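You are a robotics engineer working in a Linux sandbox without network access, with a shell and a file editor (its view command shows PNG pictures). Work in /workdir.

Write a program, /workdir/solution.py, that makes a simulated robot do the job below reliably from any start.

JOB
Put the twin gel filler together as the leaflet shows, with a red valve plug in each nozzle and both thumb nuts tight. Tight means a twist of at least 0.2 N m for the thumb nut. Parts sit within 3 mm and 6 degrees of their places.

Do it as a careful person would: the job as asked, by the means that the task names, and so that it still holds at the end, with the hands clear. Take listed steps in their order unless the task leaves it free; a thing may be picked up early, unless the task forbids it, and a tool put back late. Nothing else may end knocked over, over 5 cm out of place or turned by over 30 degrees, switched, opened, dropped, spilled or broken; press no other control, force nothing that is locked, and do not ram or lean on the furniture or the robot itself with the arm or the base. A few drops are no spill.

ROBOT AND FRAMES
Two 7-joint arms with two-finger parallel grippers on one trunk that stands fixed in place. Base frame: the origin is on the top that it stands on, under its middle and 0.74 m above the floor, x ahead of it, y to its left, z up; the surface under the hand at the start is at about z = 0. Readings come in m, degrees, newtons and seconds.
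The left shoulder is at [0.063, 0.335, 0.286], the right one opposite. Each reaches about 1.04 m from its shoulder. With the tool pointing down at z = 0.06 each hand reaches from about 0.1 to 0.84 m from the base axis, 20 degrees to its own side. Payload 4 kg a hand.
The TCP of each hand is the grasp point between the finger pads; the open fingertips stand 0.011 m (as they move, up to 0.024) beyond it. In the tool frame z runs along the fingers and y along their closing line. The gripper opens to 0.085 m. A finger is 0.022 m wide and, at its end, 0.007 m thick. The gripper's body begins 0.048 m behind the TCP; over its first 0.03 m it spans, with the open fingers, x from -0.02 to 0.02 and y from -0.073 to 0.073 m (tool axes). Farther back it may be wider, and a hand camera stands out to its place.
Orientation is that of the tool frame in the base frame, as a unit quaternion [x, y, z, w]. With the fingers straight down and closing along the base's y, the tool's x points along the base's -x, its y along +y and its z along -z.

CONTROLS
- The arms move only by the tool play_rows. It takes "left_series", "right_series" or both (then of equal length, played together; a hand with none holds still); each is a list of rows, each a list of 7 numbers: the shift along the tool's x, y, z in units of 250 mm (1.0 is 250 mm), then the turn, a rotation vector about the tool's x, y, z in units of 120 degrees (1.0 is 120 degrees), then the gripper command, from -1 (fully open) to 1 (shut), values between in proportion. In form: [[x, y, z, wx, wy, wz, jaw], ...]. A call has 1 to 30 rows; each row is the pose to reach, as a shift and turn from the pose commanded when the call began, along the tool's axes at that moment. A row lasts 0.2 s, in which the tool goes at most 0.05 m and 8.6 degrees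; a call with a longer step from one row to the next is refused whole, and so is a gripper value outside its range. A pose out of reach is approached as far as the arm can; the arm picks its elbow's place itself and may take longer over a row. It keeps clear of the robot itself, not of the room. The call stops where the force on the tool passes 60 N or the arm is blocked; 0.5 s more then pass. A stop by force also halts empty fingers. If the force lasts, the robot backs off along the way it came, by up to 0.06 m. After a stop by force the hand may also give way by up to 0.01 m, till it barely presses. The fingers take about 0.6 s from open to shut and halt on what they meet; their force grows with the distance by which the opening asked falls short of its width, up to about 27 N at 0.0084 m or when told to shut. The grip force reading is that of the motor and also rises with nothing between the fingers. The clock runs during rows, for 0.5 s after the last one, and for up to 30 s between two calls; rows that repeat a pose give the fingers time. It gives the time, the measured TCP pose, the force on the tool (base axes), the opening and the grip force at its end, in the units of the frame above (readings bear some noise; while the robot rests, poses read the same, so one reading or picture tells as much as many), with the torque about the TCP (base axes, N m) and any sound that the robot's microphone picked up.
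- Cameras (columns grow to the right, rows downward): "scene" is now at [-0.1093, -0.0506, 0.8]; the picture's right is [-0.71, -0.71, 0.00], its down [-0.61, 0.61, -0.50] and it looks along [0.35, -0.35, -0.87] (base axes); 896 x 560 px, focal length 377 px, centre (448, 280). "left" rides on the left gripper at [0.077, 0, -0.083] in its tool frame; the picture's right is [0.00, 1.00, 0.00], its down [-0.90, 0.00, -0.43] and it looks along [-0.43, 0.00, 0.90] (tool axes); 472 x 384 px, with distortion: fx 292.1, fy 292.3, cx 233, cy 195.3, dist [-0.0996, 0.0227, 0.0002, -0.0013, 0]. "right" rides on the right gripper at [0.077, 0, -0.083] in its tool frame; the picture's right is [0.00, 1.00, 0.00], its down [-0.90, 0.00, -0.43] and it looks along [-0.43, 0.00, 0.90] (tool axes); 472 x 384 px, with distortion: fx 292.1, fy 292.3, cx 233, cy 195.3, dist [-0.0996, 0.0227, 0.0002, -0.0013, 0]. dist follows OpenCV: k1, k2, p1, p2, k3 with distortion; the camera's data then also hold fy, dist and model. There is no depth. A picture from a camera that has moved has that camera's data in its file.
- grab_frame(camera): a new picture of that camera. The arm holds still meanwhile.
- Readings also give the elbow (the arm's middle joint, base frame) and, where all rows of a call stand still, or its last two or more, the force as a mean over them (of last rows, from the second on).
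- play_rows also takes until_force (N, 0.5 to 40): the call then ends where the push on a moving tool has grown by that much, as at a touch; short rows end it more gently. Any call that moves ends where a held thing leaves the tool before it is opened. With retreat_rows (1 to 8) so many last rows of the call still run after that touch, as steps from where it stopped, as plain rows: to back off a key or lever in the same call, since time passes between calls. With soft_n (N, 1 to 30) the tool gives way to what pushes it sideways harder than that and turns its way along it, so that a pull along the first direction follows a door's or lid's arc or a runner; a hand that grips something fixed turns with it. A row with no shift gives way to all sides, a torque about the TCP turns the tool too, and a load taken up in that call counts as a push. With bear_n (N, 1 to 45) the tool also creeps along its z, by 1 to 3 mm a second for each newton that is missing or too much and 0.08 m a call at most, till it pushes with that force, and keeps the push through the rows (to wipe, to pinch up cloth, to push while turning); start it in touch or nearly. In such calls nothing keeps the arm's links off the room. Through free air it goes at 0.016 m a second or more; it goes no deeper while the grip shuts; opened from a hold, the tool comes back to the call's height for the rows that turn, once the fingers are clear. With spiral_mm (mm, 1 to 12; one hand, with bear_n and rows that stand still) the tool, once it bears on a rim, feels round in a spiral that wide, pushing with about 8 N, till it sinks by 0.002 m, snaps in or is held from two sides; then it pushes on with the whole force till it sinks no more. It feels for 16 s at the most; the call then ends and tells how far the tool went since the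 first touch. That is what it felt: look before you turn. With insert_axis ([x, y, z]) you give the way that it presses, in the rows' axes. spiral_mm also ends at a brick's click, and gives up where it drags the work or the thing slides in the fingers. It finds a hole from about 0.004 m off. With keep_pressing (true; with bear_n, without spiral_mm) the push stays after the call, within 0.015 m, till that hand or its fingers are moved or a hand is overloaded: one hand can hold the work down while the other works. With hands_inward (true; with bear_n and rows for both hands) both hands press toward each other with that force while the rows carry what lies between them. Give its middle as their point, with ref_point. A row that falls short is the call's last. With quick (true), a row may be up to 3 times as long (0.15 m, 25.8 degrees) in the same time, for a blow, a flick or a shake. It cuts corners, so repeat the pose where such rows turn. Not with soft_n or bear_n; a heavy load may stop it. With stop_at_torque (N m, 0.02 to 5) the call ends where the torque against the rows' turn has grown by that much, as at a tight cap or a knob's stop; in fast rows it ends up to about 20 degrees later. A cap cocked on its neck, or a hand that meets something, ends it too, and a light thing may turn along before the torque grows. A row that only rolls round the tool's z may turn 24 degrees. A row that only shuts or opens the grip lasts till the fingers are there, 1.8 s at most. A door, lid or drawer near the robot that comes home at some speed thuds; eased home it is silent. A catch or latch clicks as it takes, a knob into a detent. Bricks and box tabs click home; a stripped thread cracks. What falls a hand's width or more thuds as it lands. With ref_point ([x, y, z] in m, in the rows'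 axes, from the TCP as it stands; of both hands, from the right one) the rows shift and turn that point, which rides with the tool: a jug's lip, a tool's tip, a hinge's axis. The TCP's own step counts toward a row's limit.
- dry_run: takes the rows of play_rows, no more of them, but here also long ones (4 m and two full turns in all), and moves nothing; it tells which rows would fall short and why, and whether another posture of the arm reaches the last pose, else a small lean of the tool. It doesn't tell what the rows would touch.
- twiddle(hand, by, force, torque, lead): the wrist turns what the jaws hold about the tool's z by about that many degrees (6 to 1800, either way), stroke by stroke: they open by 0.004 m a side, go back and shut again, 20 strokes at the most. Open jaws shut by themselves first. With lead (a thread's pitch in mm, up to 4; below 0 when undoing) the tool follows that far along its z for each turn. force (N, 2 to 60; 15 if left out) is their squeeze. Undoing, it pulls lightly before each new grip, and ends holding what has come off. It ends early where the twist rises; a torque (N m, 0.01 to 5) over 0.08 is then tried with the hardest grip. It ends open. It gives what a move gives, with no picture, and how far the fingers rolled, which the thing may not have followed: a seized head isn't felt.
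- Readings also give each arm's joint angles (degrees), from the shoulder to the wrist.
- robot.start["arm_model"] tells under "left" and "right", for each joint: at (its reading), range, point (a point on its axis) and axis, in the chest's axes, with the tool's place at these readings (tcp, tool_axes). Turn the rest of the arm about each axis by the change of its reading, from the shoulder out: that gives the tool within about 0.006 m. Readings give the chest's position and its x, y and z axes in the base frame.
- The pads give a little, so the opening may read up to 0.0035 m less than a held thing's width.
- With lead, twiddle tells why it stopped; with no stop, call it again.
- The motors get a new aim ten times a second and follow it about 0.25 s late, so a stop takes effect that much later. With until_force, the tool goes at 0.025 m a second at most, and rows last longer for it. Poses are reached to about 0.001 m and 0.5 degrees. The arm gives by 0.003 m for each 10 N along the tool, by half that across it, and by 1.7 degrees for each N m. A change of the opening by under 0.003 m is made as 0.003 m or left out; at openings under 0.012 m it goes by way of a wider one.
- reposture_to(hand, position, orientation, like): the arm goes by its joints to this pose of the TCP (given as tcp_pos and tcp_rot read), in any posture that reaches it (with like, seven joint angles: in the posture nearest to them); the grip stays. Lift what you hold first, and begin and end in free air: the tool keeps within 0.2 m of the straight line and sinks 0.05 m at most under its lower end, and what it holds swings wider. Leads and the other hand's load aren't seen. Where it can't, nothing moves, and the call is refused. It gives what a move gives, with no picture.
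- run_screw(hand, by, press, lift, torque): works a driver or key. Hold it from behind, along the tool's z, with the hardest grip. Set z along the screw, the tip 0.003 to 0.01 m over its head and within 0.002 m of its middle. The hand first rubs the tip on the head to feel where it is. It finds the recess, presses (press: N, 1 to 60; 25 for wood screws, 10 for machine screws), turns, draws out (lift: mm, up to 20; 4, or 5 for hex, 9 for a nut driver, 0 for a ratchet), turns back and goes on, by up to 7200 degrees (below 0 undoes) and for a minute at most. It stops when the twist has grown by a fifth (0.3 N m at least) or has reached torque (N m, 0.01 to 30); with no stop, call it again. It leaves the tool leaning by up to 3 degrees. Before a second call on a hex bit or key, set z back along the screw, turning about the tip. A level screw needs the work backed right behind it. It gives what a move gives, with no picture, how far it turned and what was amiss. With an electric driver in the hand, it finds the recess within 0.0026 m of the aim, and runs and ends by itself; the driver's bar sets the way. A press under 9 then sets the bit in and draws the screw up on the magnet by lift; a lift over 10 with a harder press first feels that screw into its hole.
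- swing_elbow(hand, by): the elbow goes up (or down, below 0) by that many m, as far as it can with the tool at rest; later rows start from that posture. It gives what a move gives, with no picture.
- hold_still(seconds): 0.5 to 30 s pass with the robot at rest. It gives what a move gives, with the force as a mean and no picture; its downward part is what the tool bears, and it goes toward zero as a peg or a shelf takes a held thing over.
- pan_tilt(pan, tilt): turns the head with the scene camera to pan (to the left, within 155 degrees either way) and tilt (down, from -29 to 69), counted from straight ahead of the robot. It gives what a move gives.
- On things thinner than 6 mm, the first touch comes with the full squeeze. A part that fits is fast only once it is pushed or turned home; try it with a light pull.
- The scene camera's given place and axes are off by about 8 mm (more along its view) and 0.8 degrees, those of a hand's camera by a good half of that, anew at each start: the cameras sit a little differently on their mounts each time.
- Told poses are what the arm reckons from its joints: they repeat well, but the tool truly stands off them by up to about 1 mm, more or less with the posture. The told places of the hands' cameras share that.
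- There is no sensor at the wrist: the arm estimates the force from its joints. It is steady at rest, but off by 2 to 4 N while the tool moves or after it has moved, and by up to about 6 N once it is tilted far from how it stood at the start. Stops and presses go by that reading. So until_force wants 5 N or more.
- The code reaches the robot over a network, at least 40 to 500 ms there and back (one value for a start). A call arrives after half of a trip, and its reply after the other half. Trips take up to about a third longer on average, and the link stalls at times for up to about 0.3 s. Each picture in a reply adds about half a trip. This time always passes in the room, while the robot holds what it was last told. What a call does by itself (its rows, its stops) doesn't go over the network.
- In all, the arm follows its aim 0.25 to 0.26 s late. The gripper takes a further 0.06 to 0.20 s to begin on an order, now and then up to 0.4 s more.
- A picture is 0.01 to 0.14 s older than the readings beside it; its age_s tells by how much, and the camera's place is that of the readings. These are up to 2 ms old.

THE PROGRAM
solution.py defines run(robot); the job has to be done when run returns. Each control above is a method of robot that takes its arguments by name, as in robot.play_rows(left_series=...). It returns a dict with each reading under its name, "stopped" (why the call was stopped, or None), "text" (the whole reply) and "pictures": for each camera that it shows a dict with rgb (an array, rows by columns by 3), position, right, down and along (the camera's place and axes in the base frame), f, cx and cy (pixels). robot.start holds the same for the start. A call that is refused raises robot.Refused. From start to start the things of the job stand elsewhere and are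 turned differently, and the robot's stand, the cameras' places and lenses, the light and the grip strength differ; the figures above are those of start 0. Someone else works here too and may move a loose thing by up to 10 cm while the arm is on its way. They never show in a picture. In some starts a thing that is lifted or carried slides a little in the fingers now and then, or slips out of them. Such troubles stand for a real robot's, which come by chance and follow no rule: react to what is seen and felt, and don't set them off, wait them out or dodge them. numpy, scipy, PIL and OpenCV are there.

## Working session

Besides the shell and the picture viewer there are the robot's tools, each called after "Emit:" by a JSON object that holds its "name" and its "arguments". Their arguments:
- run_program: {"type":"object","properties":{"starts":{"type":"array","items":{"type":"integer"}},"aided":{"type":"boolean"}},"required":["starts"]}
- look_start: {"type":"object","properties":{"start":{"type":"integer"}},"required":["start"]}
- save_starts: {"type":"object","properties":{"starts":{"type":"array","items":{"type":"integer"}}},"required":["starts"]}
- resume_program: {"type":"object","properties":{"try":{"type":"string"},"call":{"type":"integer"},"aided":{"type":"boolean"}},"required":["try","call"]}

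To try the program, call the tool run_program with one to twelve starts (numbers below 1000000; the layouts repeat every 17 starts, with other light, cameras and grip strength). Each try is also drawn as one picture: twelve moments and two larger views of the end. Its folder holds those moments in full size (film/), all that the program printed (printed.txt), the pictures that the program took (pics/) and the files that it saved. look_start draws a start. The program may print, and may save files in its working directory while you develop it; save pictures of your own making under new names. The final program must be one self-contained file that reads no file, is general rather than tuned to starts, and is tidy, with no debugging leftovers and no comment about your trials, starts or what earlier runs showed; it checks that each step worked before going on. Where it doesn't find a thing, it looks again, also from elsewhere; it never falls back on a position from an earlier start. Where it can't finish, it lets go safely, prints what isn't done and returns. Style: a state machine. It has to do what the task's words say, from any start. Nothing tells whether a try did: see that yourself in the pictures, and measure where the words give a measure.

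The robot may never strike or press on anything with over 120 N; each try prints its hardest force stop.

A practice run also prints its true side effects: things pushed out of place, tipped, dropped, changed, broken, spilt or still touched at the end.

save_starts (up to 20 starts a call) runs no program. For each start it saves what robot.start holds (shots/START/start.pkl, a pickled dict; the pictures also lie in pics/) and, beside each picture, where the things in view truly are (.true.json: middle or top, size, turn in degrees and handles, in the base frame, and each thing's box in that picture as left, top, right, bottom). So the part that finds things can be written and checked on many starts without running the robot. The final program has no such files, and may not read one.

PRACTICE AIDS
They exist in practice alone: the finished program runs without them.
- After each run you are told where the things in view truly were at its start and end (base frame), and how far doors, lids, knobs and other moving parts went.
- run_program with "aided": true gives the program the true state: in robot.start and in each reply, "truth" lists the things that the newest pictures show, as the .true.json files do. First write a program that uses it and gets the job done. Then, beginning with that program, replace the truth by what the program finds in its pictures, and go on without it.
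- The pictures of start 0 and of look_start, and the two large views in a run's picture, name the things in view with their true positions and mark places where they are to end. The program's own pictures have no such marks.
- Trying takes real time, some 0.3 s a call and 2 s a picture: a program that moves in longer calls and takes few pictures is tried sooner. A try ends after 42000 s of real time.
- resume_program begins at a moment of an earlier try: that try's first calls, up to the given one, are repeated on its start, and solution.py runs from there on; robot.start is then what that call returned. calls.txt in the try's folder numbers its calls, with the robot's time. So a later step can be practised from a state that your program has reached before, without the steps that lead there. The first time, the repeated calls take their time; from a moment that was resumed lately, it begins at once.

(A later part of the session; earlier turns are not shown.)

```bash
cd /workdir && head -60 runs/004_start15/printed.txt | cut -c1-140; python3 -c "
import pickle,glob,os
for f in sorted(glob.glob('runs/004_start15/*.pkl'),key=os.path.getmtime):
    d=pickle.load(open(f,'rb')); print(os.path.basename(f),[(t['centre'],t['yaw']) for t in d['truth'] if t['name']=='filler base'])
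from PIL import Image
names=[f'plates{k}' for k in range(6)]+[f'base{k}' for k in range(7)]+['post0','pan0','pan1']
W=Image.new('RGB',(472*4,384*4))
for k,n in enumerate(names): W.paste(Image.open(f'runs/004_start15/{n}.png'),((k%4)*472,(k//4)*384))
W.save('/tmp/a.png')"
```

```text
go [0.45 0.25 0.36] -> [0.4512 0.2495 0.3603] [18.1, 11.6, 8.5, 83.5, -1.7, 84.9, 170.3] None
go [ 0.364 -0.51   0.359] -> [ 0.3639 -0.5102  0.3593] [-2.2, 5.5, 32.4, 91.7, -3.0, 83.7, -145.1] None
go [ 0.663 -0.485  0.359] -> [ 0.6622 -0.4853  0.3594] [-5.2, 39.1, 28.5, 43.7, -21.7, 91.4, -155.6] None
go [ 0.663 -0.485  0.137] -> [ 0.6639 -0.4843  0.1374] [-2.4, 45.4, 25.7, 74.4, -26.1, 55.9, -147.0] None
go [ 0.664 -0.484  0.26 ] -> [ 0.663  -0.4854  0.2596] [-2.2, 39.6, 28.8, 62.1, -22.9, 73.5, -151.4] None
go [ 0.674 -0.459  0.26 ] -> [ 0.6725 -0.459   0.2595] [18.1, 70.7, 112.6, 60.1, -84.4, 108.9, -175.5] None
go [ 0.674 -0.459  0.137] -> [ 0.6741 -0.4583  0.1377] [22.9, 78.2, 102.5, 72.3, -83.4, 95.2, -173.2] None
go [ 0.674 -0.458  0.26 ] -> [ 0.673  -0.4567  0.2179] [20.7, 72.9, 108.3, 65.0, -81.9, 103.3, -175.6] None
go [ 0.7   -0.448  0.26 ] -> [ 0.673  -0.4568  0.2175] [20.7, 72.9, 108.3, 65.1, -81.9, 103.3, -175.6] None
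go [ 0.7   -0.448  0.137] -> [ 0.6731 -0.4551  0.216 ] [19.3, 77.7, 117.4, 65.3, -90.2, 109.7, -175.5] None
go [ 0.673 -0.455  0.26 ] -> [ 0.6713 -0.4556  0.2379] [18.6, 75.7, 118.2, 63.1, -89.6, 111.2, -175.6] None
go [ 0.746 -0.439  0.26 ] -> [ 0.6713 -0.4555  0.2378] [18.6, 75.7, 118.1, 63.1, -89.6, 111.2, -175.6] None
go [ 0.746 -0.439  0.123] -> [ 0.6713 -0.4555  0.2377] [18.6, 75.7, 118.1, 63.1, -89.6, 111.2, -175.6] None
go [ 0.671 -0.456  0.26 ] -> [ 0.6709 -0.4539  0.244 ] [19.0, 75.1, 118.4, 63.4, -89.2, 111.1, -175.0] None
go [ 0.654 -0.531  0.26 ] -> [ 0.6539 -0.5313  0.2604] [-1.4, 55.8, 77.1, 62.9, -78.3, 101.9, -76.9] None
go [ 0.654 -0.531  0.123] -> [ 0.6536 -0.5306  0.1226] [0.5, 65.3, 72.9, 75.0, -84.2, 91.8, -65.2] None
go [ 0.654 -0.531  0.26 ] -> [ 0.6537 -0.5308  0.2595] [-1.3, 55.7, 76.8, 63.1, -78.0, 101.7, -76.8] None
go [ 0.7  -0.55  0.26] -> [ 0.6868 -0.5442  0.2599] [-28.1, 68.4, 68.9, 2.5, -94.6, 116.3, -81.4] None
go [ 0.7   -0.55   0.123] -> [ 0.698  -0.5486  0.1232] [-27.0, 79.6, 79.6, 2.3, -102.5, 110.8, -67.3] None
go [ 0.698 -0.549  0.26 ] -> [ 0.698  -0.5489  0.1234] [-27.1, 79.6, 79.5, 2.1, -102.4, 110.8, -67.4] None
go [ 0.499 -0.389  0.26 ] -> [ 0.4979 -0.3896  0.2594] [40.0, 49.2, 96.2, 92.3, -49.2, 93.0, -34.0] None
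go [ 0.499 -0.389  0.221] -> [ 0.4991 -0.3894  0.2203] [39.3, 52.0, 93.1, 95.5, -51.3, 89.2, -32.9] None
go [ 0.499 -0.389  0.26 ] -> [ 0.4984 -0.3884  0.2609] [39.7, 49.3, 95.8, 91.2, -48.7, 93.7, -34.8] None
go [ 0.471 -0.378  0.26 ] -> [ 0.4717 -0.3778  0.2597] [42.7, 55.4, 107.3, 97.0, -53.1, 99.8, -72.0] None
go [ 0.471 -0.378  0.221] -> [ 0.471  -0.3786  0.2204] [42.4, 58.7, 105.1, 101.6, -56.3, 96.5, -69.4] None
go [ 0.471 -0.379  0.26 ] -> [ 0.4715 -0.3783  0.2605] [42.5, 55.1, 107.0, 96.7, -52.9, 99.9, -72.2] None
go [ 0.46 -0.35  0.26] -> [ 0.4601 -0.3496  0.2595] [47.4, 56.1, 109.6, 99.0, -52.5, 100.9, -118.8] None
go [ 0.46  -0.35   0.221] -> [ 0.4604 -0.3507  0.2206] [47.2, 58.7, 106.8, 103.8, -55.5, 96.6, -116.6] None
go [ 0.46  -0.351  0.26 ] -> [ 0.4598 -0.3505  0.2607] [47.6, 55.9, 109.8, 99.4, -52.6, 100.5, -118.4] None
go [ 0.471 -0.322  0.26 ] -> [ 0.4717 -0.322   0.26  ] [49.1, 59.6, 112.0, 97.2, -55.8, 104.8, -166.4] None
go [ 0.471 -0.322  0.221] -> [ 0.4708 -0.3222  0.2203] [48.9, 63.0, 109.8, 101.8, -58.7, 101.9, -163.9] None
go [ 0.471 -0.322  0.26 ] -> [ 0.4709 -0.3223  0.2609] [49.0, 59.4, 111.9, 97.1, -55.6, 104.9, -166.1] None
go [ 0.499 -0.311  0.26 ] -> [ 0.4803 -0.3194  0.2599] [43.8, 69.1, 121.9, 95.6, -63.2, 117.4, -175.5] None
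go [ 0.499 -0.311  0.221] -> [ 0.4794 -0.3189  0.2587] [43.9, 69.1, 121.9, 95.9, -63.2, 117.3, -175.3] None
go [ 0.479 -0.319  0.26 ] -> [ 0.4795 -0.3189  0.2598] [43.9, 69.0, 121.9, 95.8, -63.1, 117.4, -175.3] None
go [ 0.527 -0.322  0.26 ] -> [ 0.479  -0.3205  0.2596] [43.9, 69.1, 122.1, 96.2, -63.2, 117.1, -175.4] None
go [ 0.527 -0.322  0.221] -> [ 0.4785 -0.3213  0.2586] [43.9, 69.1, 122.1, 96.4, -63.1, 117.0, -175.2] None
go [ 0.478 -0.321  0.26 ] -> [ 0.4785 -0.3212  0.2601] [43.9, 69.0, 122.1, 96.3, -63.0, 117.1, -175.3] None
go [ 0.468 -0.381  0.26 ] -> [ 0.4781 -0.3225  0.2599] [43.8, 69.0, 122.2, 96.4, -63.0, 117.1, -175.6] None
go [ 0.468 -0.381  0.229] -> [ 0.4773 -0.3228  0.2599] [43.7, 68.8, 122.1, 96.8, -63.1, 117.1, -175.6] None
go [ 0.477 -0.323  0.26 ] -> [ 0.4773 -0.3228  0.2598] [43.7, 68.8, 122.1, 96.8, -63.1, 117.1, -175.7] None
go [ 0.417 -0.319  0.26 ] -> [ 0.4768 -0.3236  0.2597] [43.6, 68.8, 122.1, 96.9, -63.0, 117.0, -175.5] None
go [ 0.417 -0.319  0.169] -> [ 0.4742 -0.3242  0.2578] [43.5, 68.6, 122.0, 97.9, -63.1, 117.0, -175.4] None
go [ 0.474 -0.324  0.26 ] -> [ 0.4745 -0.3242  0.2601] [43.5, 68.4, 122.1, 97.6, -63.0, 117.1, -175.6] None
go [ 0.603 -0.59   0.26 ] -> [ 0.4744 -0.3278  0.2601] [43.0, 68.3, 122.0, 97.6, -62.9, 117.0, -175.6] None
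go [ 0.603 -0.59   0.086] -> [ 0.4751 -0.3312  0.2569] [42.1, 69.2, 122.5, 97.9, -63.5, 117.6, -175.2] None
go [ 0.475 -0.331  0.26 ] -> [ 0.4751 -0.3313  0.26  ] [42.1, 68.9, 122.6, 97.5, -63.3, 117.7, -175.4] None
go [ 0.606 -0.609  0.26 ] -> [ 0.4817 -0.3506  0.2593] [39.2, 68.2, 121.2, 96.5, -64.0, 117.1, -175.5] None
go [ 0.606 -0.609  0.083] -> [ 0.498  -0.3897  0.2319] [31.5, 70.8, 117.5, 95.2, -68.6, 117.4, -175.4] None
go [ 0.498 -0.39   0.26 ] -> [ 0.4966 -0.3898  0.2414] [31.6, 69.8, 118.0, 94.5, -67.8, 117.7, -175.5] None
go [ 0.615 -0.25   0.26 ] -> [ 0.615  -0.2491  0.2604] [39.9, 59.2, 92.6, 64.8, -62.8, 105.0, -150.7] None
go [ 0.615 -0.25   0.076] -> [ 0.6161 -0.252   0.0765] [43.0, 73.3, 85.7, 81.4, -72.9, 88.1, -142.5] None
go [ 0.616 -0.252  0.26 ] -> [ 0.616  -0.2511  0.259 ] [40.3, 59.1, 92.4, 65.4, -62.3, 103.9, -150.6] None
go [ 0.607 -0.274  0.26 ] -> [ 0.6108 -0.2599  0.2595] [35.2, 66.1, 104.9, 63.7, -76.2, 117.5, -175.5] None
go [ 0.607 -0.274  0.072] -> [ 0.6105 -0.2611  0.256 ] [35.3, 66.3, 104.8, 64.8, -76.3, 117.1, -175.5] None
go [ 0.61  -0.261  0.26 ] -> [ 0.6099 -0.2612  0.2594] [35.2, 65.9, 104.8, 64.5, -76.0, 117.3, -175.6] None
go [ 0.552 -0.171  0.26 ] -> [ 0.6099 -0.261   0.2595] [35.2, 65.9, 104.8, 64.4, -76.0, 117.3, -175.6] None
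go [ 0.552 -0.171  0.048] -> [ 0.6078 -0.2603  0.2556] [35.8, 66.2, 104.9, 65.6, -75.9, 117.0, -175.6] None
go [ 0.552 -0.179  0.024] -> [ 0.6057 -0.2595  0.2526] [36.0, 67.0, 106.0, 66.9, -77.0, 117.5, -175.2] None
go [ 0.606 -0.26   0.253] -> [ 0.6058 -0.2596  0.2526] [36.0, 67.0, 106.0, 66.8, -77.0, 117.5, -175.2] None
plates0.pkl [([0.499, -0.35, 0.092], 135.0)]
plates1.pkl [([0.499, -0.35, 0.092], 135.0)]
plates2.pkl [([0.499, -0.35, 0.092], 135.0)]
plates3.pkl [([0.499, -0.35, 0.092], 135.0)]
plates4.pkl [([0.499, -0.35, 0.092], 135.0)]
plates5.pkl [([0.499, -0.35, 0.092], 135.0)]
base0.pkl [([0.499, -0.35, 0.092], 135.0)]
base1.pkl [([0.499, -0.35, 0.092], 135.0)]
base2.pkl [([0.499, -0.35, 0.092], 135.0)]
base3.pkl [([0.499, -0.35, 0.092], 135.0)]
base4.pkl [([0.499, -0.35, 0.092], 135.0)]
base5.pkl [([0.499, -0.35, 0.092], 135.0)]
base6.pkl [([0.499, -0.35, 0.092], 135.0)]
post0.pkl [([0.499, -0.35, 0.092], 135.0)]
pan0.pkl [([0.499, -0.35, 0.092], 135.0)]
pan1.pkl [([0.499, -0.35, 0.092], 135.0)]
bar0.pkl [([0.499, -0.35, 0.092], 135.0)]
bar1.pkl [([0.499, -0.35, 0.092], 135.0)]
plug0.pkl [([0.499, -0.35, 0.092], 135.0)]
plug1.pkl [([0.499, -0.35, 0.092], 135.0)]
nut0.pkl [([0.499, -0.35, 0.092], 135.0)]
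nut1.pkl [([0.499, -0.35, 0.092], 135.0)]
noz0.pkl [([0.499, -0.35, 0.092], 135.0)]
noz1.pkl [([0.499, -0.35, 0.092], 135.0)]
pis0.pkl [([0.475, -0.367, 0.107], 143.0)]
barrel0.pkl [([0.466, -0.357, 0.092], 140.0)]
barrel1.pkl [([0.466, -0.357, 0.092], 140.0)]
barrel2.pkl [([0.466, -0.357, 0.092], 140.0)]
leaf.pkl [([0.466, -0.357, 0.092], 140.0)]
```

View /tmp/a.png

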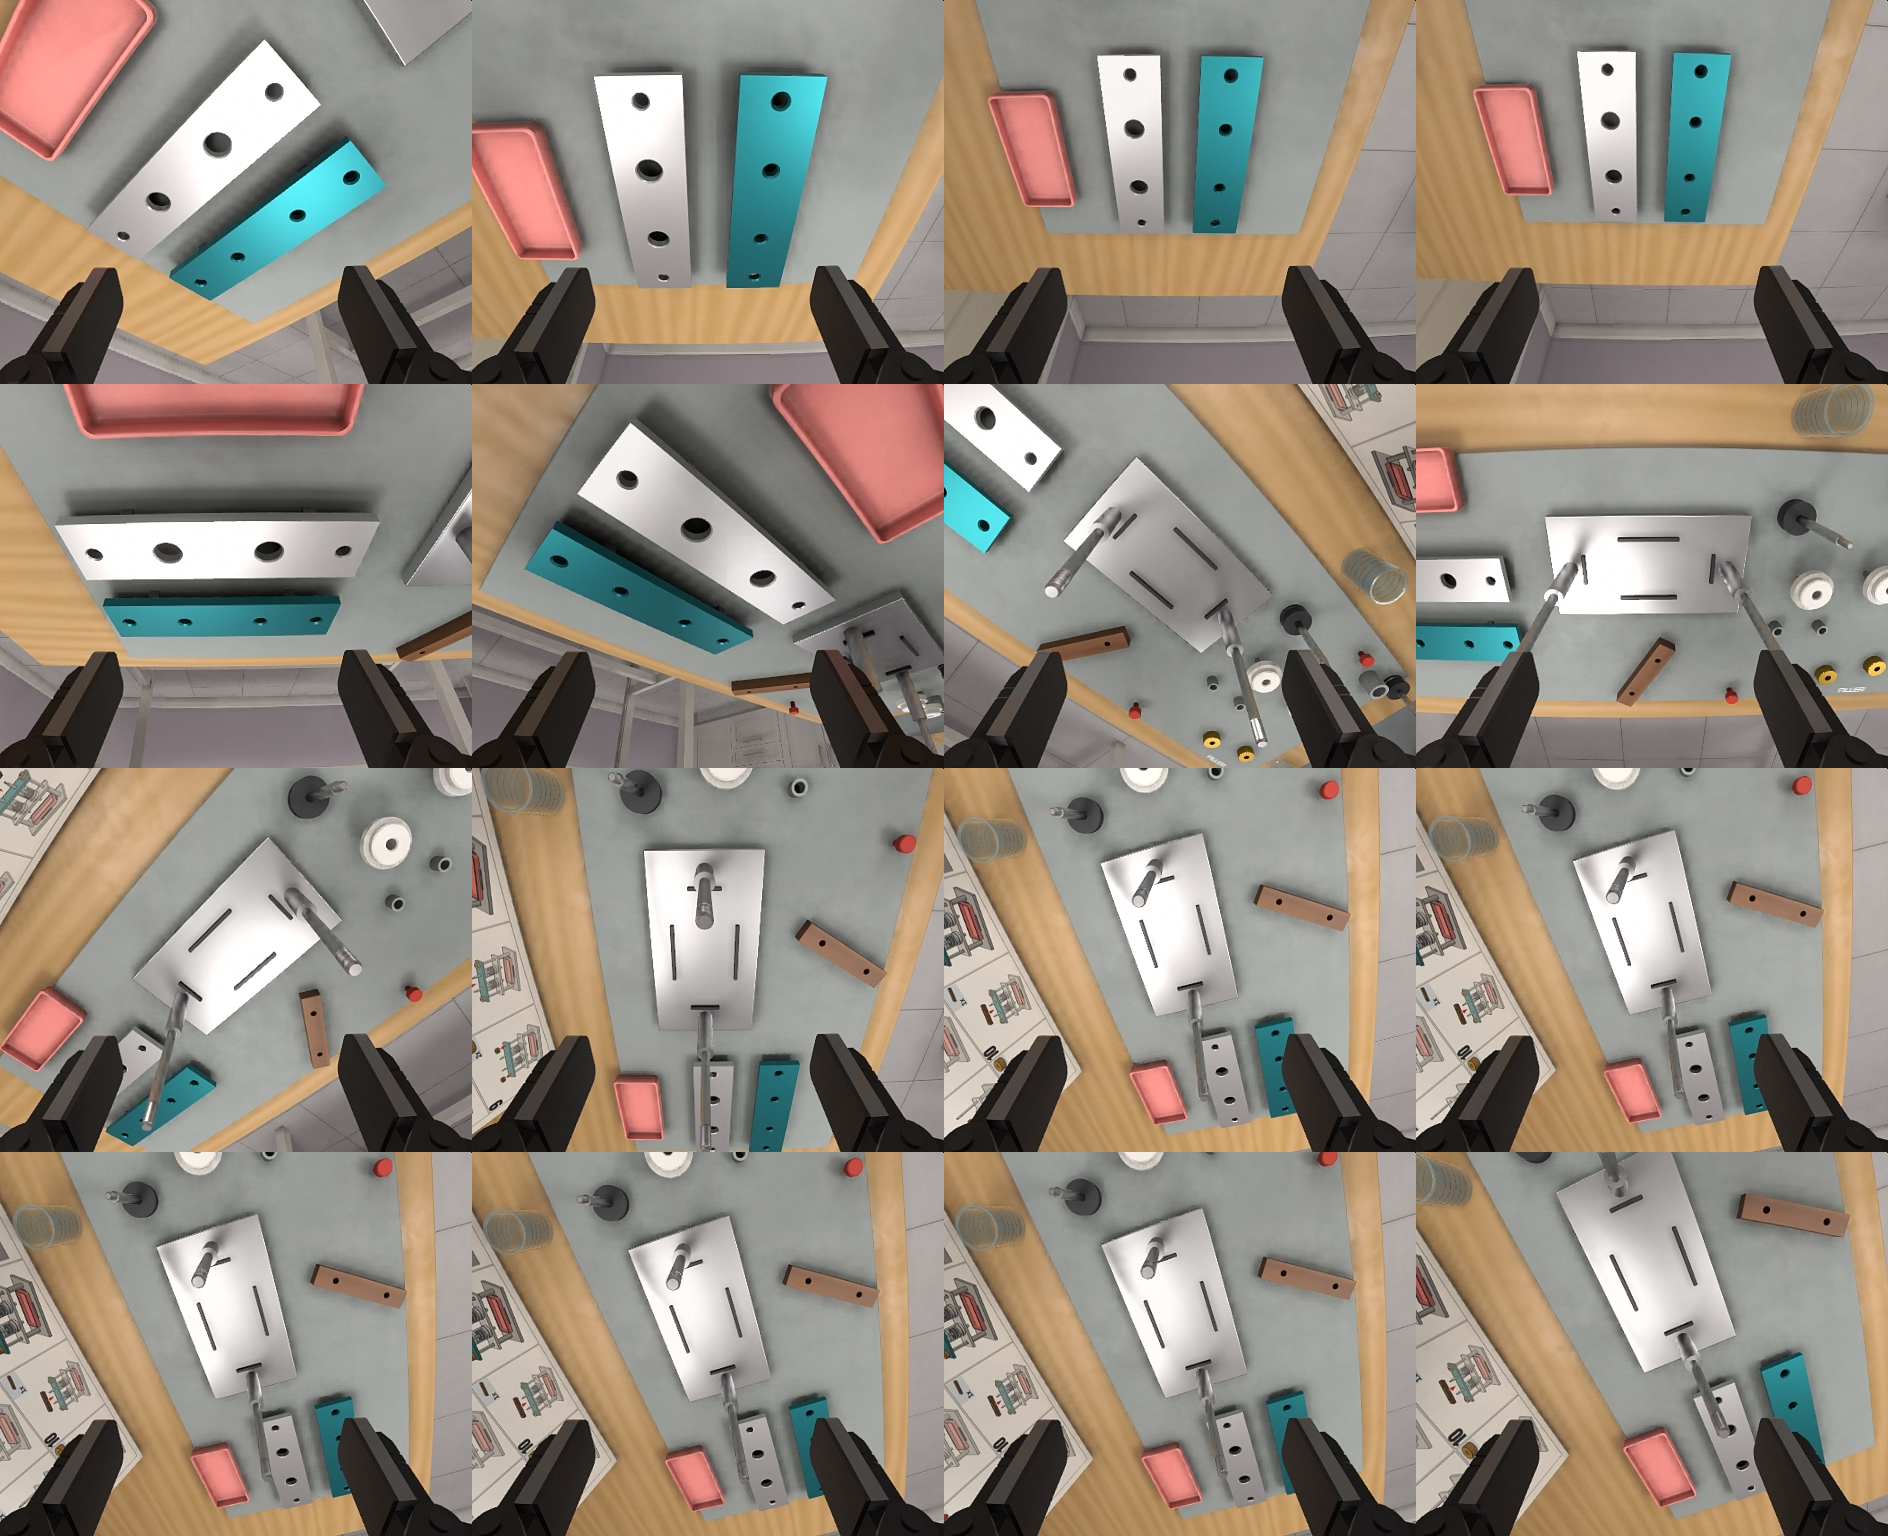

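```bash
cd /workdir && cat > dev/base.py <<'EOF'
import numpy as np, pickle, time
from scipy.spatial.transform import Rotation as Rot
from PIL import Image
UP=np.array([0,0,1.0])
def unit(v):
    v=np.asarray(v,float); return v/np.linalg.norm(v)
def frame(z,y):
    z=unit(z); y=np.asarray(y,float); y=unit(y-z*(y@z)); return np.column_stack([np.cross(y,z),y,z])
def turn(v): return Rot.from_rotvec(v,degrees=True).as_matrix()
def down(yaw,lean=0):
    a=np.radians(yaw); return frame([0,0,-1],[-np.sin(a),np.cos(a),0])@turn([0,-lean,0])
def wrap(a): return (a+180)%360-180
def split(R):
    ax=np.cross(-UP,R[:,2]); s=np.linalg.norm(ax)
    sw=ax/max(s,1e-9)*np.degrees(np.arctan2(s,-R[2,2]))
    y=turn(-sw)@R[:,1]
    return np.degrees(np.arctan2(-y[0],y[1])),sw
CAM_P=np.array([0.077,0,-0.083]); CAM_R=np.column_stack([[0,1,0],unit([-0.9029,0,-0.43]),unit([-0.43,0,0.9029])])
class Arm:
    def __init__(s,robot,side):
        s.r=robot; s.side=side; s.upd(robot.start); s.jaw=-1
        m=robot.start['arm_model'][side]; P=np.array(m['point'])+robot.start['chest position']
        s.S=P[1]; s.L1=np.linalg.norm(P[3]-P[1]); s.L2=np.linalg.norm(P[5]-P[3]); s.L3=np.linalg.norm(np.array(m['point'][5])-m['tcp'])
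    def upd(s,o):
        s.o=o; s.p=np.array(o[s.side+'_tcp_pos']); s.R=Rot.from_quat(o[s.side+'_tcp_rot']).as_matrix()
        s.q=o[s.side+'_joint angles']; s.w=o[s.side+'_gripper_width']; s.F=np.array(o[s.side+'_contact_force']); s.E=np.array(o[s.side+'_elbow'])
        return o
    def ik(s,p,R):
        W=p-R[:,2]*s.L3; d=np.linalg.norm(W-s.S); u=(W-s.S)/d
        c=(d*d-s.L1**2-s.L2**2)/(2*s.L1*s.L2); q4=np.degrees(np.arccos(np.clip(c,-1,1)))
        a=(s.L1**2-s.L2**2+d*d)/(2*d); E=s.S+u*a+unit(UP-u*u[2])*np.sqrt(max(s.L1**2-a*a,0))
        f=R.T@unit(W-E); q6=np.degrees(np.arccos(f[2])); roll=np.degrees(np.arctan2(f[1],f[0]))
        return q4,q6,roll,E
    def path(s,p,R,step=0.04,astep=8.0):
        y0,s0=split(s.R); y1,s1=split(R); best=None
        for dy in (wrap(y1-y0),wrap(y1-y0)-360*np.sign(wrap(y1-y0))):
            n=int(max(1,np.ceil(np.linalg.norm(p-s.p)/step),np.ceil(np.hypot(dy,np.linalg.norm(s1-s0))*1.03/astep)))
            P=[(s.p+(p-s.p)*t,turn(s0+(s1-s0)*t)@down(y0+dy*t)) for t in np.arange(1,n+1)/n]
            r=np.unwrap([s.ik(*x)[2] for x in [(s.p,s.R)]+P],period=360)
            q7=s.q[6]*(1 if s.side=='right' else -1)+r-r[0]
            m=np.abs(q7[1:]).max()
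            if m<168: return P
            if best is None or m<best[0]: best=(m,P)
        print('!! wrist limit',best[0]); return best[1]
    def play(s,P,**kw):
        while P:
            rows=[]
            for p,R in P[:30]:
                w=Rot.from_matrix(s.R.T@R).as_rotvec(degrees=True)
                if rows and np.linalg.norm(w)>168: break
                rows.append([*map(float,s.R.T@(p-s.p)/0.25),*map(float,w/120),float(s.jaw)])
            P=P[len(rows):]
            o=s.upd(s.r.play_rows(**{s.side+'_series':rows},**kw))
            if o['stopped']: break
        return o
    def go(s,p,R=None,jaw=None,step=0.04,**kw):
        p=np.asarray(p,float); R=s.R if R is None else R
        if jaw is not None: s.jaw=jaw
        o=s.play(s.path(p,R,step),**kw)
        k=s.ik(p,R)
        print('go',np.round(p,4),'err',np.round((s.p-p)*1000,1),round(np.degrees(Rot.from_matrix(s.R.T@R).magnitude()),2),s.q,'ik',np.round(k[:3]),'dE',round(k[3][2]-s.E[2],3),'F',s.F,o['stopped'])
        return o
    def elbow_up(s):
        o=s.upd(s.r.swing_elbow(hand=s.side,by=0.3)); print('swing',s.q,o['time'])
    def snap(s,name,cam=None):
        cam=cam or s.side
        o=s.upd(s.r.grab_frame(camera=cam)); pic=o['pictures'][cam]
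        pickle.dump(dict(pic=pic,truth=o.get('truth'),p=s.p,R=s.R,w=s.w),open(name+'.pkl','wb'))
        Image.fromarray(pic['rgb']).save(name+'.png')
        return pic
EOF
python3 - <<'EOF'
exec(open('/workdir/dev/base.py').read())
class R_: pass
for i in (0,2,10,15):
    r=R_(); r.start=pickle.load(open(f'/workdir/shots/{i}/start.pkl','rb'))
    for side in('left','right'):
        a=Arm(r,side); print(side,a.q,np.round(a.ik(a.p,a.R)[:3]),a.L1,a.L2,a.L3)
for n in ('plates0','plates4','base0','base2','bar0','barrel0'):
    d=pickle.load(open(f'/workdir/runs/004_start15/{n}.pkl','rb')); p=d['pic']
    print(np.round(d['R'].T@(p['position']-d['p']),4),np.round(d['R'].T@p['along'],4),np.round(d['R'].T@p['right'],4))
EOF
```

```text
left [32.9, 41.9, -6.5, 47.4, 4.3, 90.9, 142.4] [  48.   91. -144.] 0.4207735376660467 0.3144133903000952 0.30950001615508843
right [-9.4, 12.2, 27.0, 85.1, -5.5, 84.1, -143.5] [  85.   84. -150.] 0.42078143970474746 0.3143841440022063 0.30950003231017603
left [-32.0, 22.0, 12.9, 83.0, -4.9, 75.6, -134.7] [ 83.  75. 140.] 0.42075971765367465 0.31439330463608794 0.3095
right [54.2, 26.0, 5.2, 65.8, -2.4, 88.3, 130.5] [ 66.  88. 128.] 0.42080510928457127 0.31441668212739604 0.3095008400634803
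left [-1.7, 17.0, 35.1, 87.8, -9.9, 78.3, -142.4] [ 87.  77. 153.] 0.42085975098600253 0.3144959300213597 0.30950001615508843
right [49.8, 24.4, 0.2, 70.6, 0.0, 85.0, 130.2] [ 71.  85. 129.] 0.42076655047662714 0.3144824796391684 0.30950008077543373
left [47.7, 37.3, 3.6, 48.0, -2.2, 94.7, 134.9] [  48.   94. -133.] 0.42078450541815343 0.3144348740200425 0.3095004038769578
right [-2.2, 5.5, 32.4, 91.8, -3.0, 83.7, -145.1] [  91.   83. -150.] 0.4207633420344505 0.31435656506585 0.30950080775338856
[ 0.0757  0.0002 -0.0832] [-0.4307  0.0013  0.9025] [ 5.0e-04  1.0e+00 -1.1e-03]
[ 0.0755 -0.0006 -0.083 ] [-4.315e-01  2.000e-04  9.021e-01] [-6.e-04  1.e+00 -4.e-04]
[ 0.0763 -0.001  -0.0838] [-0.4305 -0.002   0.9026] [9.0e-04 1.0e+00 2.6e-03]
[ 0.0756  0.0003 -0.0841] [-0.4303  0.0018  0.9027] [ 8.0e-04  1.0e+00 -1.8e-03]
[ 0.0761  0.0005 -0.0836] [-0.4309  0.001   0.9024] [ 1.1e-03  1.0e+00 -6.0e-04]
[ 0.078   0.0011 -0.0832] [-4.296e-01 -6.000e-04  9.030e-01] [3.0000e-04 1.0001e+00 9.0000e-04]
```

```bash
cd /workdir && cat dev/base.py > solution.py; cat >> solution.py <<'EOF'
def view(a,name,target,dist,yaw,lean,zmin=0.0):
    R=down(yaw,lean)
    Rc=R@CAM_R
    cam=np.asarray(target)-Rc[:,2]*dist
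    p=cam-R@CAM_P
    k=a.ik(p,R)
    if not(8<k[0]<143 and k[1]<114 and abs(k[2])<168): print('skip',name,k); return
    hi=max(p[2],a.p[2],zmin)
    if zmin:
        if hi>a.p[2]+0.005: a.go([a.p[0],a.p[1],hi])
        a.go([p[0],p[1],hi],R)
    a.go(p,R); pic=a.snap(name)
    print(name,'cam in tool',np.round(a.R.T@(pic['position']-a.p),4),np.round(a.R.T@pic['along'],4))
def run(robot):
    t0=time.time()
    l=Arm(robot,'left'); r=Arm(robot,'right')
    l.go([0.45,0.25,0.36])
    r.elbow_up()
    k=0
    for yaw in (0,45,90,135,180,225,270):
        view(r,f'plates{k}',[0.70,-0.485,0.026],0.22,yaw,-10 if yaw in (90,135,180) else 0,0.22); k+=1
    k=0
    for yaw in (270,225,180,135,90,45,20):
        view(r,f'base{k}',[0.499,-0.35,0.06],0.27,yaw,0,0.24); k+=1
    view(r,'base7',[0.499,-0.35,0.08],0.22,85,25,0.26)
    view(r,'post0',[0.4424,-0.2934,0.15],0.13,85,15,0.26)
    view(r,'pan0',[0.606,-0.587,0.016],0.17,45,-10,0.26)
    view(r,'pan1',[0.606,-0.587,0.016],0.17,20,15)
    view(r,'bar0',[0.607,-0.25,0.015],0.16,104,0,0.26)
    view(r,'bar1',[0.607,-0.25,0.015],0.14,270,15,0.26)
    view(r,'plug0',[0.552,-0.144,0.018],0.13,270,0,0.26)
    view(r,'plug1',[0.552,-0.144,0.018],0.10,270,35)
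    view(r,'nut0',[0.443,-0.071,0.014],0.13,270,0,0.2)
    view(r,'nut1',[0.443,-0.071,0.014],0.11,270,25)
    view(r,'noz0',[0.332,-0.167,0.029],0.15,270,-10,0.2)
    view(r,'noz1',[0.332,-0.167,0.029],0.15,260,35)
    view(r,'pis0',[0.358,-0.284,0.06],0.20,250,20,0.26)
    view(r,'barrel0',[0.288,-0.346,0.03],0.17,170,-15,0.26)
    view(r,'barrel1',[0.307,0.033,0.02],0.14,270,0,0.26)
    view(r,'barrel2',[0.307,0.033,0.02],0.14,315,0)
    print('real',time.time()-t0)
EOF
```

```text
(no output)
```

Emit:
{"name": "run_program", "arguments": {"starts": [15], "aided": true}}

```text
start 15: the program crashed; ended at 9 s after 5 calls; force stops 0; side effects: none; picture: runs/005_start15/film.png
truly, at the start (base frame, m): drip pan middle [0.606, -0.587, 0.016], turned 135.0 degrees; nozzle plate middle [0.679, -0.516, 0.022], turned 135.0 degrees; nozzle middle [0.332, -0.167, 0.029], turned -170.0 degrees; valve plug middle [0.552, -0.144, 0.018], turned 164.0 degrees; barrel middle [0.288, -0.346, 0.028], turned 58.0 degrees; piston middle [0.358, -0.284, 0.055], turned -133.0 degrees; nozzle middle [0.393, -0.22, 0.029], turned -142.0 degrees; valve plug middle [0.255, -0.225, 0.018], turned 174.0 degrees; barrel middle [0.307, 0.033, 0.02], turned 45.0 degrees; piston middle [0.187, -0.166, 0.055], turned -112.0 degrees; clamp plate middle [0.738, -0.457, 0.022], turned 135.0 degrees; push bar middle [0.607, -0.25, 0.015], turned 14.0 degrees; thumb nut middle [0.443, -0.071, 0.014], turned -78.0 degrees; thumb nut middle [0.388, -0.032, 0.014], turned -158.0 degrees; leaflet middle [0.267, -0.535, 0.133], turned 135.0 degrees; filler base middle [0.499, -0.35, 0.092], turned 135.0 degrees
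truly, at the end (base frame, m): drip pan middle [0.606, -0.587, 0.016], turned 135.0 degrees; nozzle plate middle [0.679, -0.516, 0.022], turned 135.0 degrees; nozzle middle [0.332, -0.167, 0.029], turned -170.0 degrees; valve plug middle [0.552, -0.144, 0.018], turned 164.0 degrees; barrel middle [0.288, -0.346, 0.028], turned 58.0 degrees; piston middle [0.358, -0.284, 0.055], turned -133.0 degrees; nozzle middle [0.393, -0.22, 0.029], turned -142.0 degrees; valve plug middle [0.255, -0.225, 0.018], turned 174.0 degrees; barrel middle [0.307, 0.033, 0.02], turned 45.0 degrees; piston middle [0.187, -0.166, 0.055], turned -112.0 degrees; clamp plate middle [0.738, -0.457, 0.022], turned 135.0 degrees; push bar middle [0.607, -0.25, 0.015], turned 14.0 degrees; thumb nut middle [0.443, -0.071, 0.014], turned -78.0 degrees; thumb nut middle [0.388, -0.032, 0.014], turned -158.0 degrees; filler base middle [0.499, -0.35, 0.092], turned 135.0 degrees; filler board middle [0.53, -0.318, 0.018], turned 135.0 degrees
!! wrist limit 169.67606131690815
go [0.45 0.25 0.36] err [ 1.2 -0.5  0.3] 0.11 [18.1, 11.6, 8.5, 83.5, -1.7, 84.9, 170.3] ik [  84.   85. -168.] dE 0.001 F [ 1.4  0.7 -0.4] None
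swing [-2.2, 5.5, 32.4, 91.7, -3.0, 83.7, -145.1] 4.0
go [ 0.6824 -0.485   0.3593] err [-17.3  -2.    0.1] 0.2 [-12.6, 54.8, 26.7, 8.6, -24.5, 117.5, -162.9] ik [   0.  121. -166.] dE -0.022 F [ 0.7 -0.1 -1.3] None
go [ 0.6824 -0.485   0.1416] err [ 1.6  0.3 -0.2] 0.49 [-3.6, 54.9, 27.2, 52.6, -22.6, 76.6, -154.8] ik [  52.   74. -166.] dE 0.012 F [ 1.4 -1.2  0.1] None
Traceback (most recent call last):
  File "solution.py", line 91, in run
    view(r,f'plates{k}',[0.70,-0.485,0.026],0.22,yaw,-10 if yaw in (90,135,180) else 0,0.22); k+=1
    ~~~~^^^^^^^^^^^^^^^^^^^^^^^^^^^^^^^^^^^^^^^^^^^^^^^^^^^^^^^^^^^^^^^^^^^^^^^^^^^^^^^^^^^^
  File "solution.py", line 82, in view
    a.go(p,R); pic=a.snap(name)
                   ~~~~~~^^^^^^
  File "solution.py", line 67, in snap
    o=s.upd(s.r.grab_frame(camera=cam)); pic=o['pictures'][cam]
  File "solution.py", line 25, in upd
    s.o=o; s.p=np.array(o[s.side+'_tcp_pos']); s.R=Rot.from_quat(o[s.side+'_tcp_rot']).as_matrix()
                        ~^^^^^^^^^^^^^^^^^^^
KeyError: 'right_tcp_pos'
```

```bash
cd /workdir && sed -i "s/o=s.upd(s.r.grab_frame(camera=cam)); pic/o=s.r.grab_frame(camera=cam); pic/; s/print('swing',s.q,o\['time'\])/print('swing',s.q,o['text'][:300])/" dev/base.py solution.py && sed -i "s/    hi=max(p\[2\],a.p\[2\],zmin)/    hi=max(p[2],zmin)/" solution.py
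```

```text
(no output)
```

Emit:
{"name": "run_program", "arguments": {"starts": [15], "aided": true}}

```text
start 15: the program ran to its end; ended at 127 s after 107 calls; force stops 0; side effects: none; picture: runs/006_start15/film.png
truly, at the start (base frame, m): drip pan middle [0.606, -0.587, 0.016], turned 135.0 degrees; nozzle plate middle [0.679, -0.516, 0.022], turned 135.0 degrees; nozzle middle [0.332, -0.167, 0.029], turned -170.0 degrees; valve plug middle [0.552, -0.144, 0.018], turned 164.0 degrees; barrel middle [0.288, -0.346, 0.028], turned 58.0 degrees; piston middle [0.358, -0.284, 0.055], turned -133.0 degrees; nozzle middle [0.393, -0.22, 0.029], turned -142.0 degrees; valve plug middle [0.255, -0.225, 0.018], turned 174.0 degrees; barrel middle [0.307, 0.033, 0.02], turned 45.0 degrees; piston middle [0.187, -0.166, 0.055], turned -112.0 degrees; clamp plate middle [0.738, -0.457, 0.022], turned 135.0 degrees; push bar middle [0.607, -0.25, 0.015], turned 14.0 degrees; thumb nut middle [0.443, -0.071, 0.014], turned -78.0 degrees; thumb nut middle [0.388, -0.032, 0.014], turned -158.0 degrees; leaflet middle [0.267, -0.535, 0.133], turned 135.0 degrees; filler base middle [0.499, -0.35, 0.092], turned 135.0 degrees
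truly, at the end (base frame, m): nozzle plate middle [0.679, -0.516, 0.022], turned 135.0 degrees; nozzle middle [0.332, -0.167, 0.029], turned -170.0 degrees; valve plug middle [0.552, -0.144, 0.018], turned 164.0 degrees; barrel middle [0.288, -0.346, 0.028], turned 58.0 degrees; piston middle [0.358, -0.284, 0.055], turned -133.0 degrees; nozzle middle [0.393, -0.22, 0.029], turned -142.0 degrees; valve plug middle [0.255, -0.225, 0.018], turned 174.0 degrees; barrel middle [0.307, 0.033, 0.02], turned 45.0 degrees; piston middle [0.187, -0.166, 0.055], turned -112.0 degrees; clamp plate middle [0.738, -0.457, 0.022], turned 135.0 degrees; push bar middle [0.607, -0.25, 0.015], turned 14.0 degrees; thumb nut middle [0.443, -0.071, 0.014], turned -78.0 degrees; thumb nut middle [0.388, -0.032, 0.014], turned -158.0 degrees; filler board middle [0.53, -0.318, 0.018], turned 135.0 degrees; filler base middle [0.499, -0.35, 0.092], turned 135.0 degrees
0.3] None
nut0 cam in tool [ 0.0771  0.0013 -0.0837] [-4.285e-01  6.000e-04  9.035e-01]
go [ 0.443  -0.091   0.0413] err [ 0.4 -0.6 -0.9] 0.44 [38.5, 50.6, -9.1, 88.2, 27.6, 63.1, 27.0] ik [87. 62. 33.] dE -0.0 F [ 1.   0.3 -0.2] None
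nut1 cam in tool [ 0.0769  0.0011 -0.0837] [-0.4307  0.0014  0.9025]
go [ 0.4434 -0.0916  0.2   ] err [0.6 0.2 0.5] 0.2 [37.0, 37.3, -11.7, 80.1, 23.9, 82.9, 35.2] ik [80. 82. 40.] dE 0.001 F [ 1.1 -2.1 -2.8] None
go [ 0.332  -0.1884  0.2   ] err [-0.2  0.1  0.4] 0.32 [-8.5, 7.5, -28.9, 122.6, -7.6, 47.7, 75.1] ik [123.  48.  79.] dE 0.001 F [ 1.6  0.3 -0.6] None
go [ 0.332  -0.1884  0.0785] err [ 0.2 -0.1 -0.3] 0.43 [-1.0, 25.5, -23.6, 133.4, 0.9, 19.7, 68.8] ik [134.  22.  96.] dE 0.006 F [ 0.8 -2.1 -0.5] None
noz0 cam in tool [ 0.0773  0.0012 -0.0831] [-4.304e-01  5.000e-04  9.026e-01]
go [ 0.3354 -0.1475  0.0791] err [-0.6  0.3  0.9] 0.35 [51.2, 43.6, 2.7, 101.3, 17.0, 67.0, 19.9] ik [101.  68.  18.] dE -0.001 F [ 1.9 -0.9 -2. ] None
noz1 cam in tool [ 0.0773  0.0011 -0.0836] [-0.4299  0.0011  0.9029]
go [ 0.3348 -0.1472  0.26  ] err [ 0.3  0.1 -0.3] 0.34 [51.5, 27.1, 3.3, 90.7, 16.1, 92.7, 28.0] ik [90. 94. 26.] dE -0.002 F [ 2.3  0.5 -1.3] None
go [ 0.3723 -0.2447  0.26  ] err [0.7 0.9 0.2] 0.31 [34.3, 15.6, 8.0, 100.9, 12.1, 78.5, 39.7] ik [100.  79.  37.] dE -0.001 F [ 1.6 -0.1 -0.8] None
go [ 0.3723 -0.2447  0.1486] err [-1.2 -0.2 -0.4] 0.37 [33.2, 25.0, 7.2, 111.8, 12.6, 58.8, 35.9] ik [111.  60.  32.] dE -0.001 F [ 1.   0.4 -0.5] None
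pis0 cam in tool [ 0.0774  0.0017 -0.0844] [-4.270e-01  5.000e-04  9.042e-01]
skip barrel0 (np.float64(159.2870656070209), np.float64(3.8865759516528513), np.float64(-132.12891292906346), array([ 0.11834385, -0.33213131,  0.70267184]))
go [ 0.3711 -0.2449  0.26  ] err [ 0.7 -1.1  0.8] 0.3 [32.6, 15.3, 6.3, 101.2, 12.2, 78.5, 40.0] ik [101.  79.  37.] dE -0.001 F [ 1.7 -1.8 -0.5] None
go [0.307  0.0162 0.26  ] err [-0.7  1.1 -1.4] 0.59 [50.3, 19.1, -5.7, 92.6, 2.0, 68.9, 33.5] ik [92. 69. 35.] dE -0.0 F [ 0.7 -0.7 -1.7] None
go [0.307  0.0162 0.0634] err [1.1 0.2 0.5] 0.14 [51.4, 35.5, -4.0, 109.1, 3.9, 35.4, 32.0] ik [108.  36.  35.] dE -0.001 F [ 0.4 -1.8 -0.6] None
barrel1 cam in tool [ 0.0768  0.0009 -0.0832] [-0.4287  0.0022  0.9034]
go [0.3189 0.0211 0.0634] err [0.  0.6 0.5] 0.41 [42.7, 37.4, -15.7, 106.9, 15.6, 37.4, 67.5] ik [106.  37.  81.] dE 0.003 F [-0.1 -0.7  0.4] None
barrel2 cam in tool [ 0.0761  0.0013 -0.0835] [-4.302e-01 -3.000e-04  9.027e-01]
real 91.55201292037964
```

```bash
cd /workdir && grep -v '^go' runs/006_start15/printed.txt | cut -c1-160 | head -40; python3 -c "
from PIL import Image
names=['base7','post0','pan0','pan1','bar0','bar1','plug0','plug1','nut0','nut1','noz0','noz1','pis0','barrel1','barrel2','base4']
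W=Image.new('RGB',(472*4,384*4))
for k,n in enumerate(names):
    try: W.paste(Image.open(f'runs/006_start15/{n}.png').rotate(180),((k%4)*472,(k//4)*384))
    except Exception as e: print(n,'missing')
W.save('/tmp/a.png')"
```

```text
!! wrist limit 169.67606131690815
swing [-2.2, 5.5, 32.4, 91.8, -3.0, 83.7, -145.1] time: 3.2
left_tcp_pos: [0.4507, 0.2501, 0.3604]
left_tcp_rot: [-0.001, 1.0, 0.0, 0.0]
left_contact_force: [1.4, 0.2, 0.2]
left_torque: [-0.23, 0.28, 0.2]
left_gripper_width: 0.0853
left_grasp_force: 0.0
left_joint angles: [18.0, 11.6, 8.4, 83.6, -1.7, 84.9, 170.3]
left_elbow: [0.143, 0.3091, 0.698]
plates0 cam in tool [ 0.0757  0.0002 -0.0835] [-4.301e-01  7.000e-04  9.028e-01]
plates1 cam in tool [ 0.0759 -0.0009 -0.084 ] [-4.294e-01 -2.000e-04  9.031e-01]
plates2 cam in tool [ 0.0768 -0.001  -0.0837] [-0.4322 -0.0017  0.9018]
plates3 cam in tool [ 0.0776 -0.0008 -0.0828] [-0.4311 -0.0011  0.9024]
plates4 cam in tool [ 0.078  -0.0004 -0.0834] [-4.302e-01 -3.000e-04  9.027e-01]
plates5 cam in tool [ 0.0778  0.0002 -0.0833] [-0.4286 -0.0018  0.9035]
plates6 cam in tool [ 0.0773  0.001  -0.0837] [-4.288e-01  9.000e-04  9.034e-01]
base0 cam in tool [ 0.0766  0.0008 -0.0837] [-0.4288  0.0024  0.9034]
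base1 cam in tool [ 0.0778  0.001  -0.0835] [-4.290e-01  4.000e-04  9.033e-01]
base2 cam in tool [ 0.0779  0.0001 -0.0837] [-0.4292 -0.0015  0.9033]
base3 cam in tool [ 0.0774 -0.0009 -0.0835] [-0.4307 -0.0024  0.9024]
base4 cam in tool [ 0.0766 -0.0009 -0.0837] [-4.317e-01  2.000e-04  9.020e-01]
base5 cam in tool [ 0.0759 -0.0008 -0.0838] [-4.305e-01  1.000e-04  9.025e-01]
base6 cam in tool [ 0.0759 -0.0002 -0.0835] [-0.4309  0.0016  0.9025]
base7 cam in tool [ 0.0762 -0.0014 -0.0837] [-4.304e-01 -1.000e-04  9.026e-01]
post0 cam in tool [ 0.0761 -0.0009 -0.0836] [-0.4312 -0.0012  0.9022]
pan0 cam in tool [ 0.0762 -0.0009 -0.084 ] [-0.4304  0.      0.9026]
pan1 cam in tool [ 0.0758 -0.0004 -0.0832] [-0.4309  0.0012  0.9024]
bar0 cam in tool [ 0.0769 -0.0013 -0.0835] [-0.4318 -0.      0.902 ]
bar1 cam in tool [ 0.0772  0.0012 -0.0837] [-4.298e-01  7.000e-04  9.030e-01]
plug0 cam in tool [ 0.0773  0.0014 -0.0834] [-0.4304 -0.0015  0.9026]
plug1 cam in tool [ 0.0766  0.0015 -0.0835] [-4.286e-01  2.000e-04  9.035e-01]
nut0 cam in tool [ 0.0771  0.0013 -0.0837] [-4.285e-01  6.000e-04  9.035e-01]
nut1 cam in tool [ 0.0769  0.0011 -0.0837] [-0.4307  0.0014  0.9025]
noz0 cam in tool [ 0.0773  0.0012 -0.0831] [-4.304e-01  5.000e-04  9.026e-01]
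noz1 cam in tool [ 0.0773  0.0011 -0.0836] [-0.4299  0.0011  0.9029]
pis0 cam in tool [ 0.0774  0.0017 -0.0844] [-4.270e-01  5.000e-04  9.042e-01]
skip barrel0 (np.float64(159.2870656070209), np.float64(3.8865759516528513), np.float64(-132.12891292906346), array([ 0.11834385, -0.33213131,  0.70267184]))
barrel1 cam in tool [ 0.0768  0.0009 -0.0832] [-0.4287  0.0022  0.9034]
barrel2 cam in tool [ 0.0761  0.0013 -0.0835] [-4.302e-01 -3.000e-04  9.027e-01]
```

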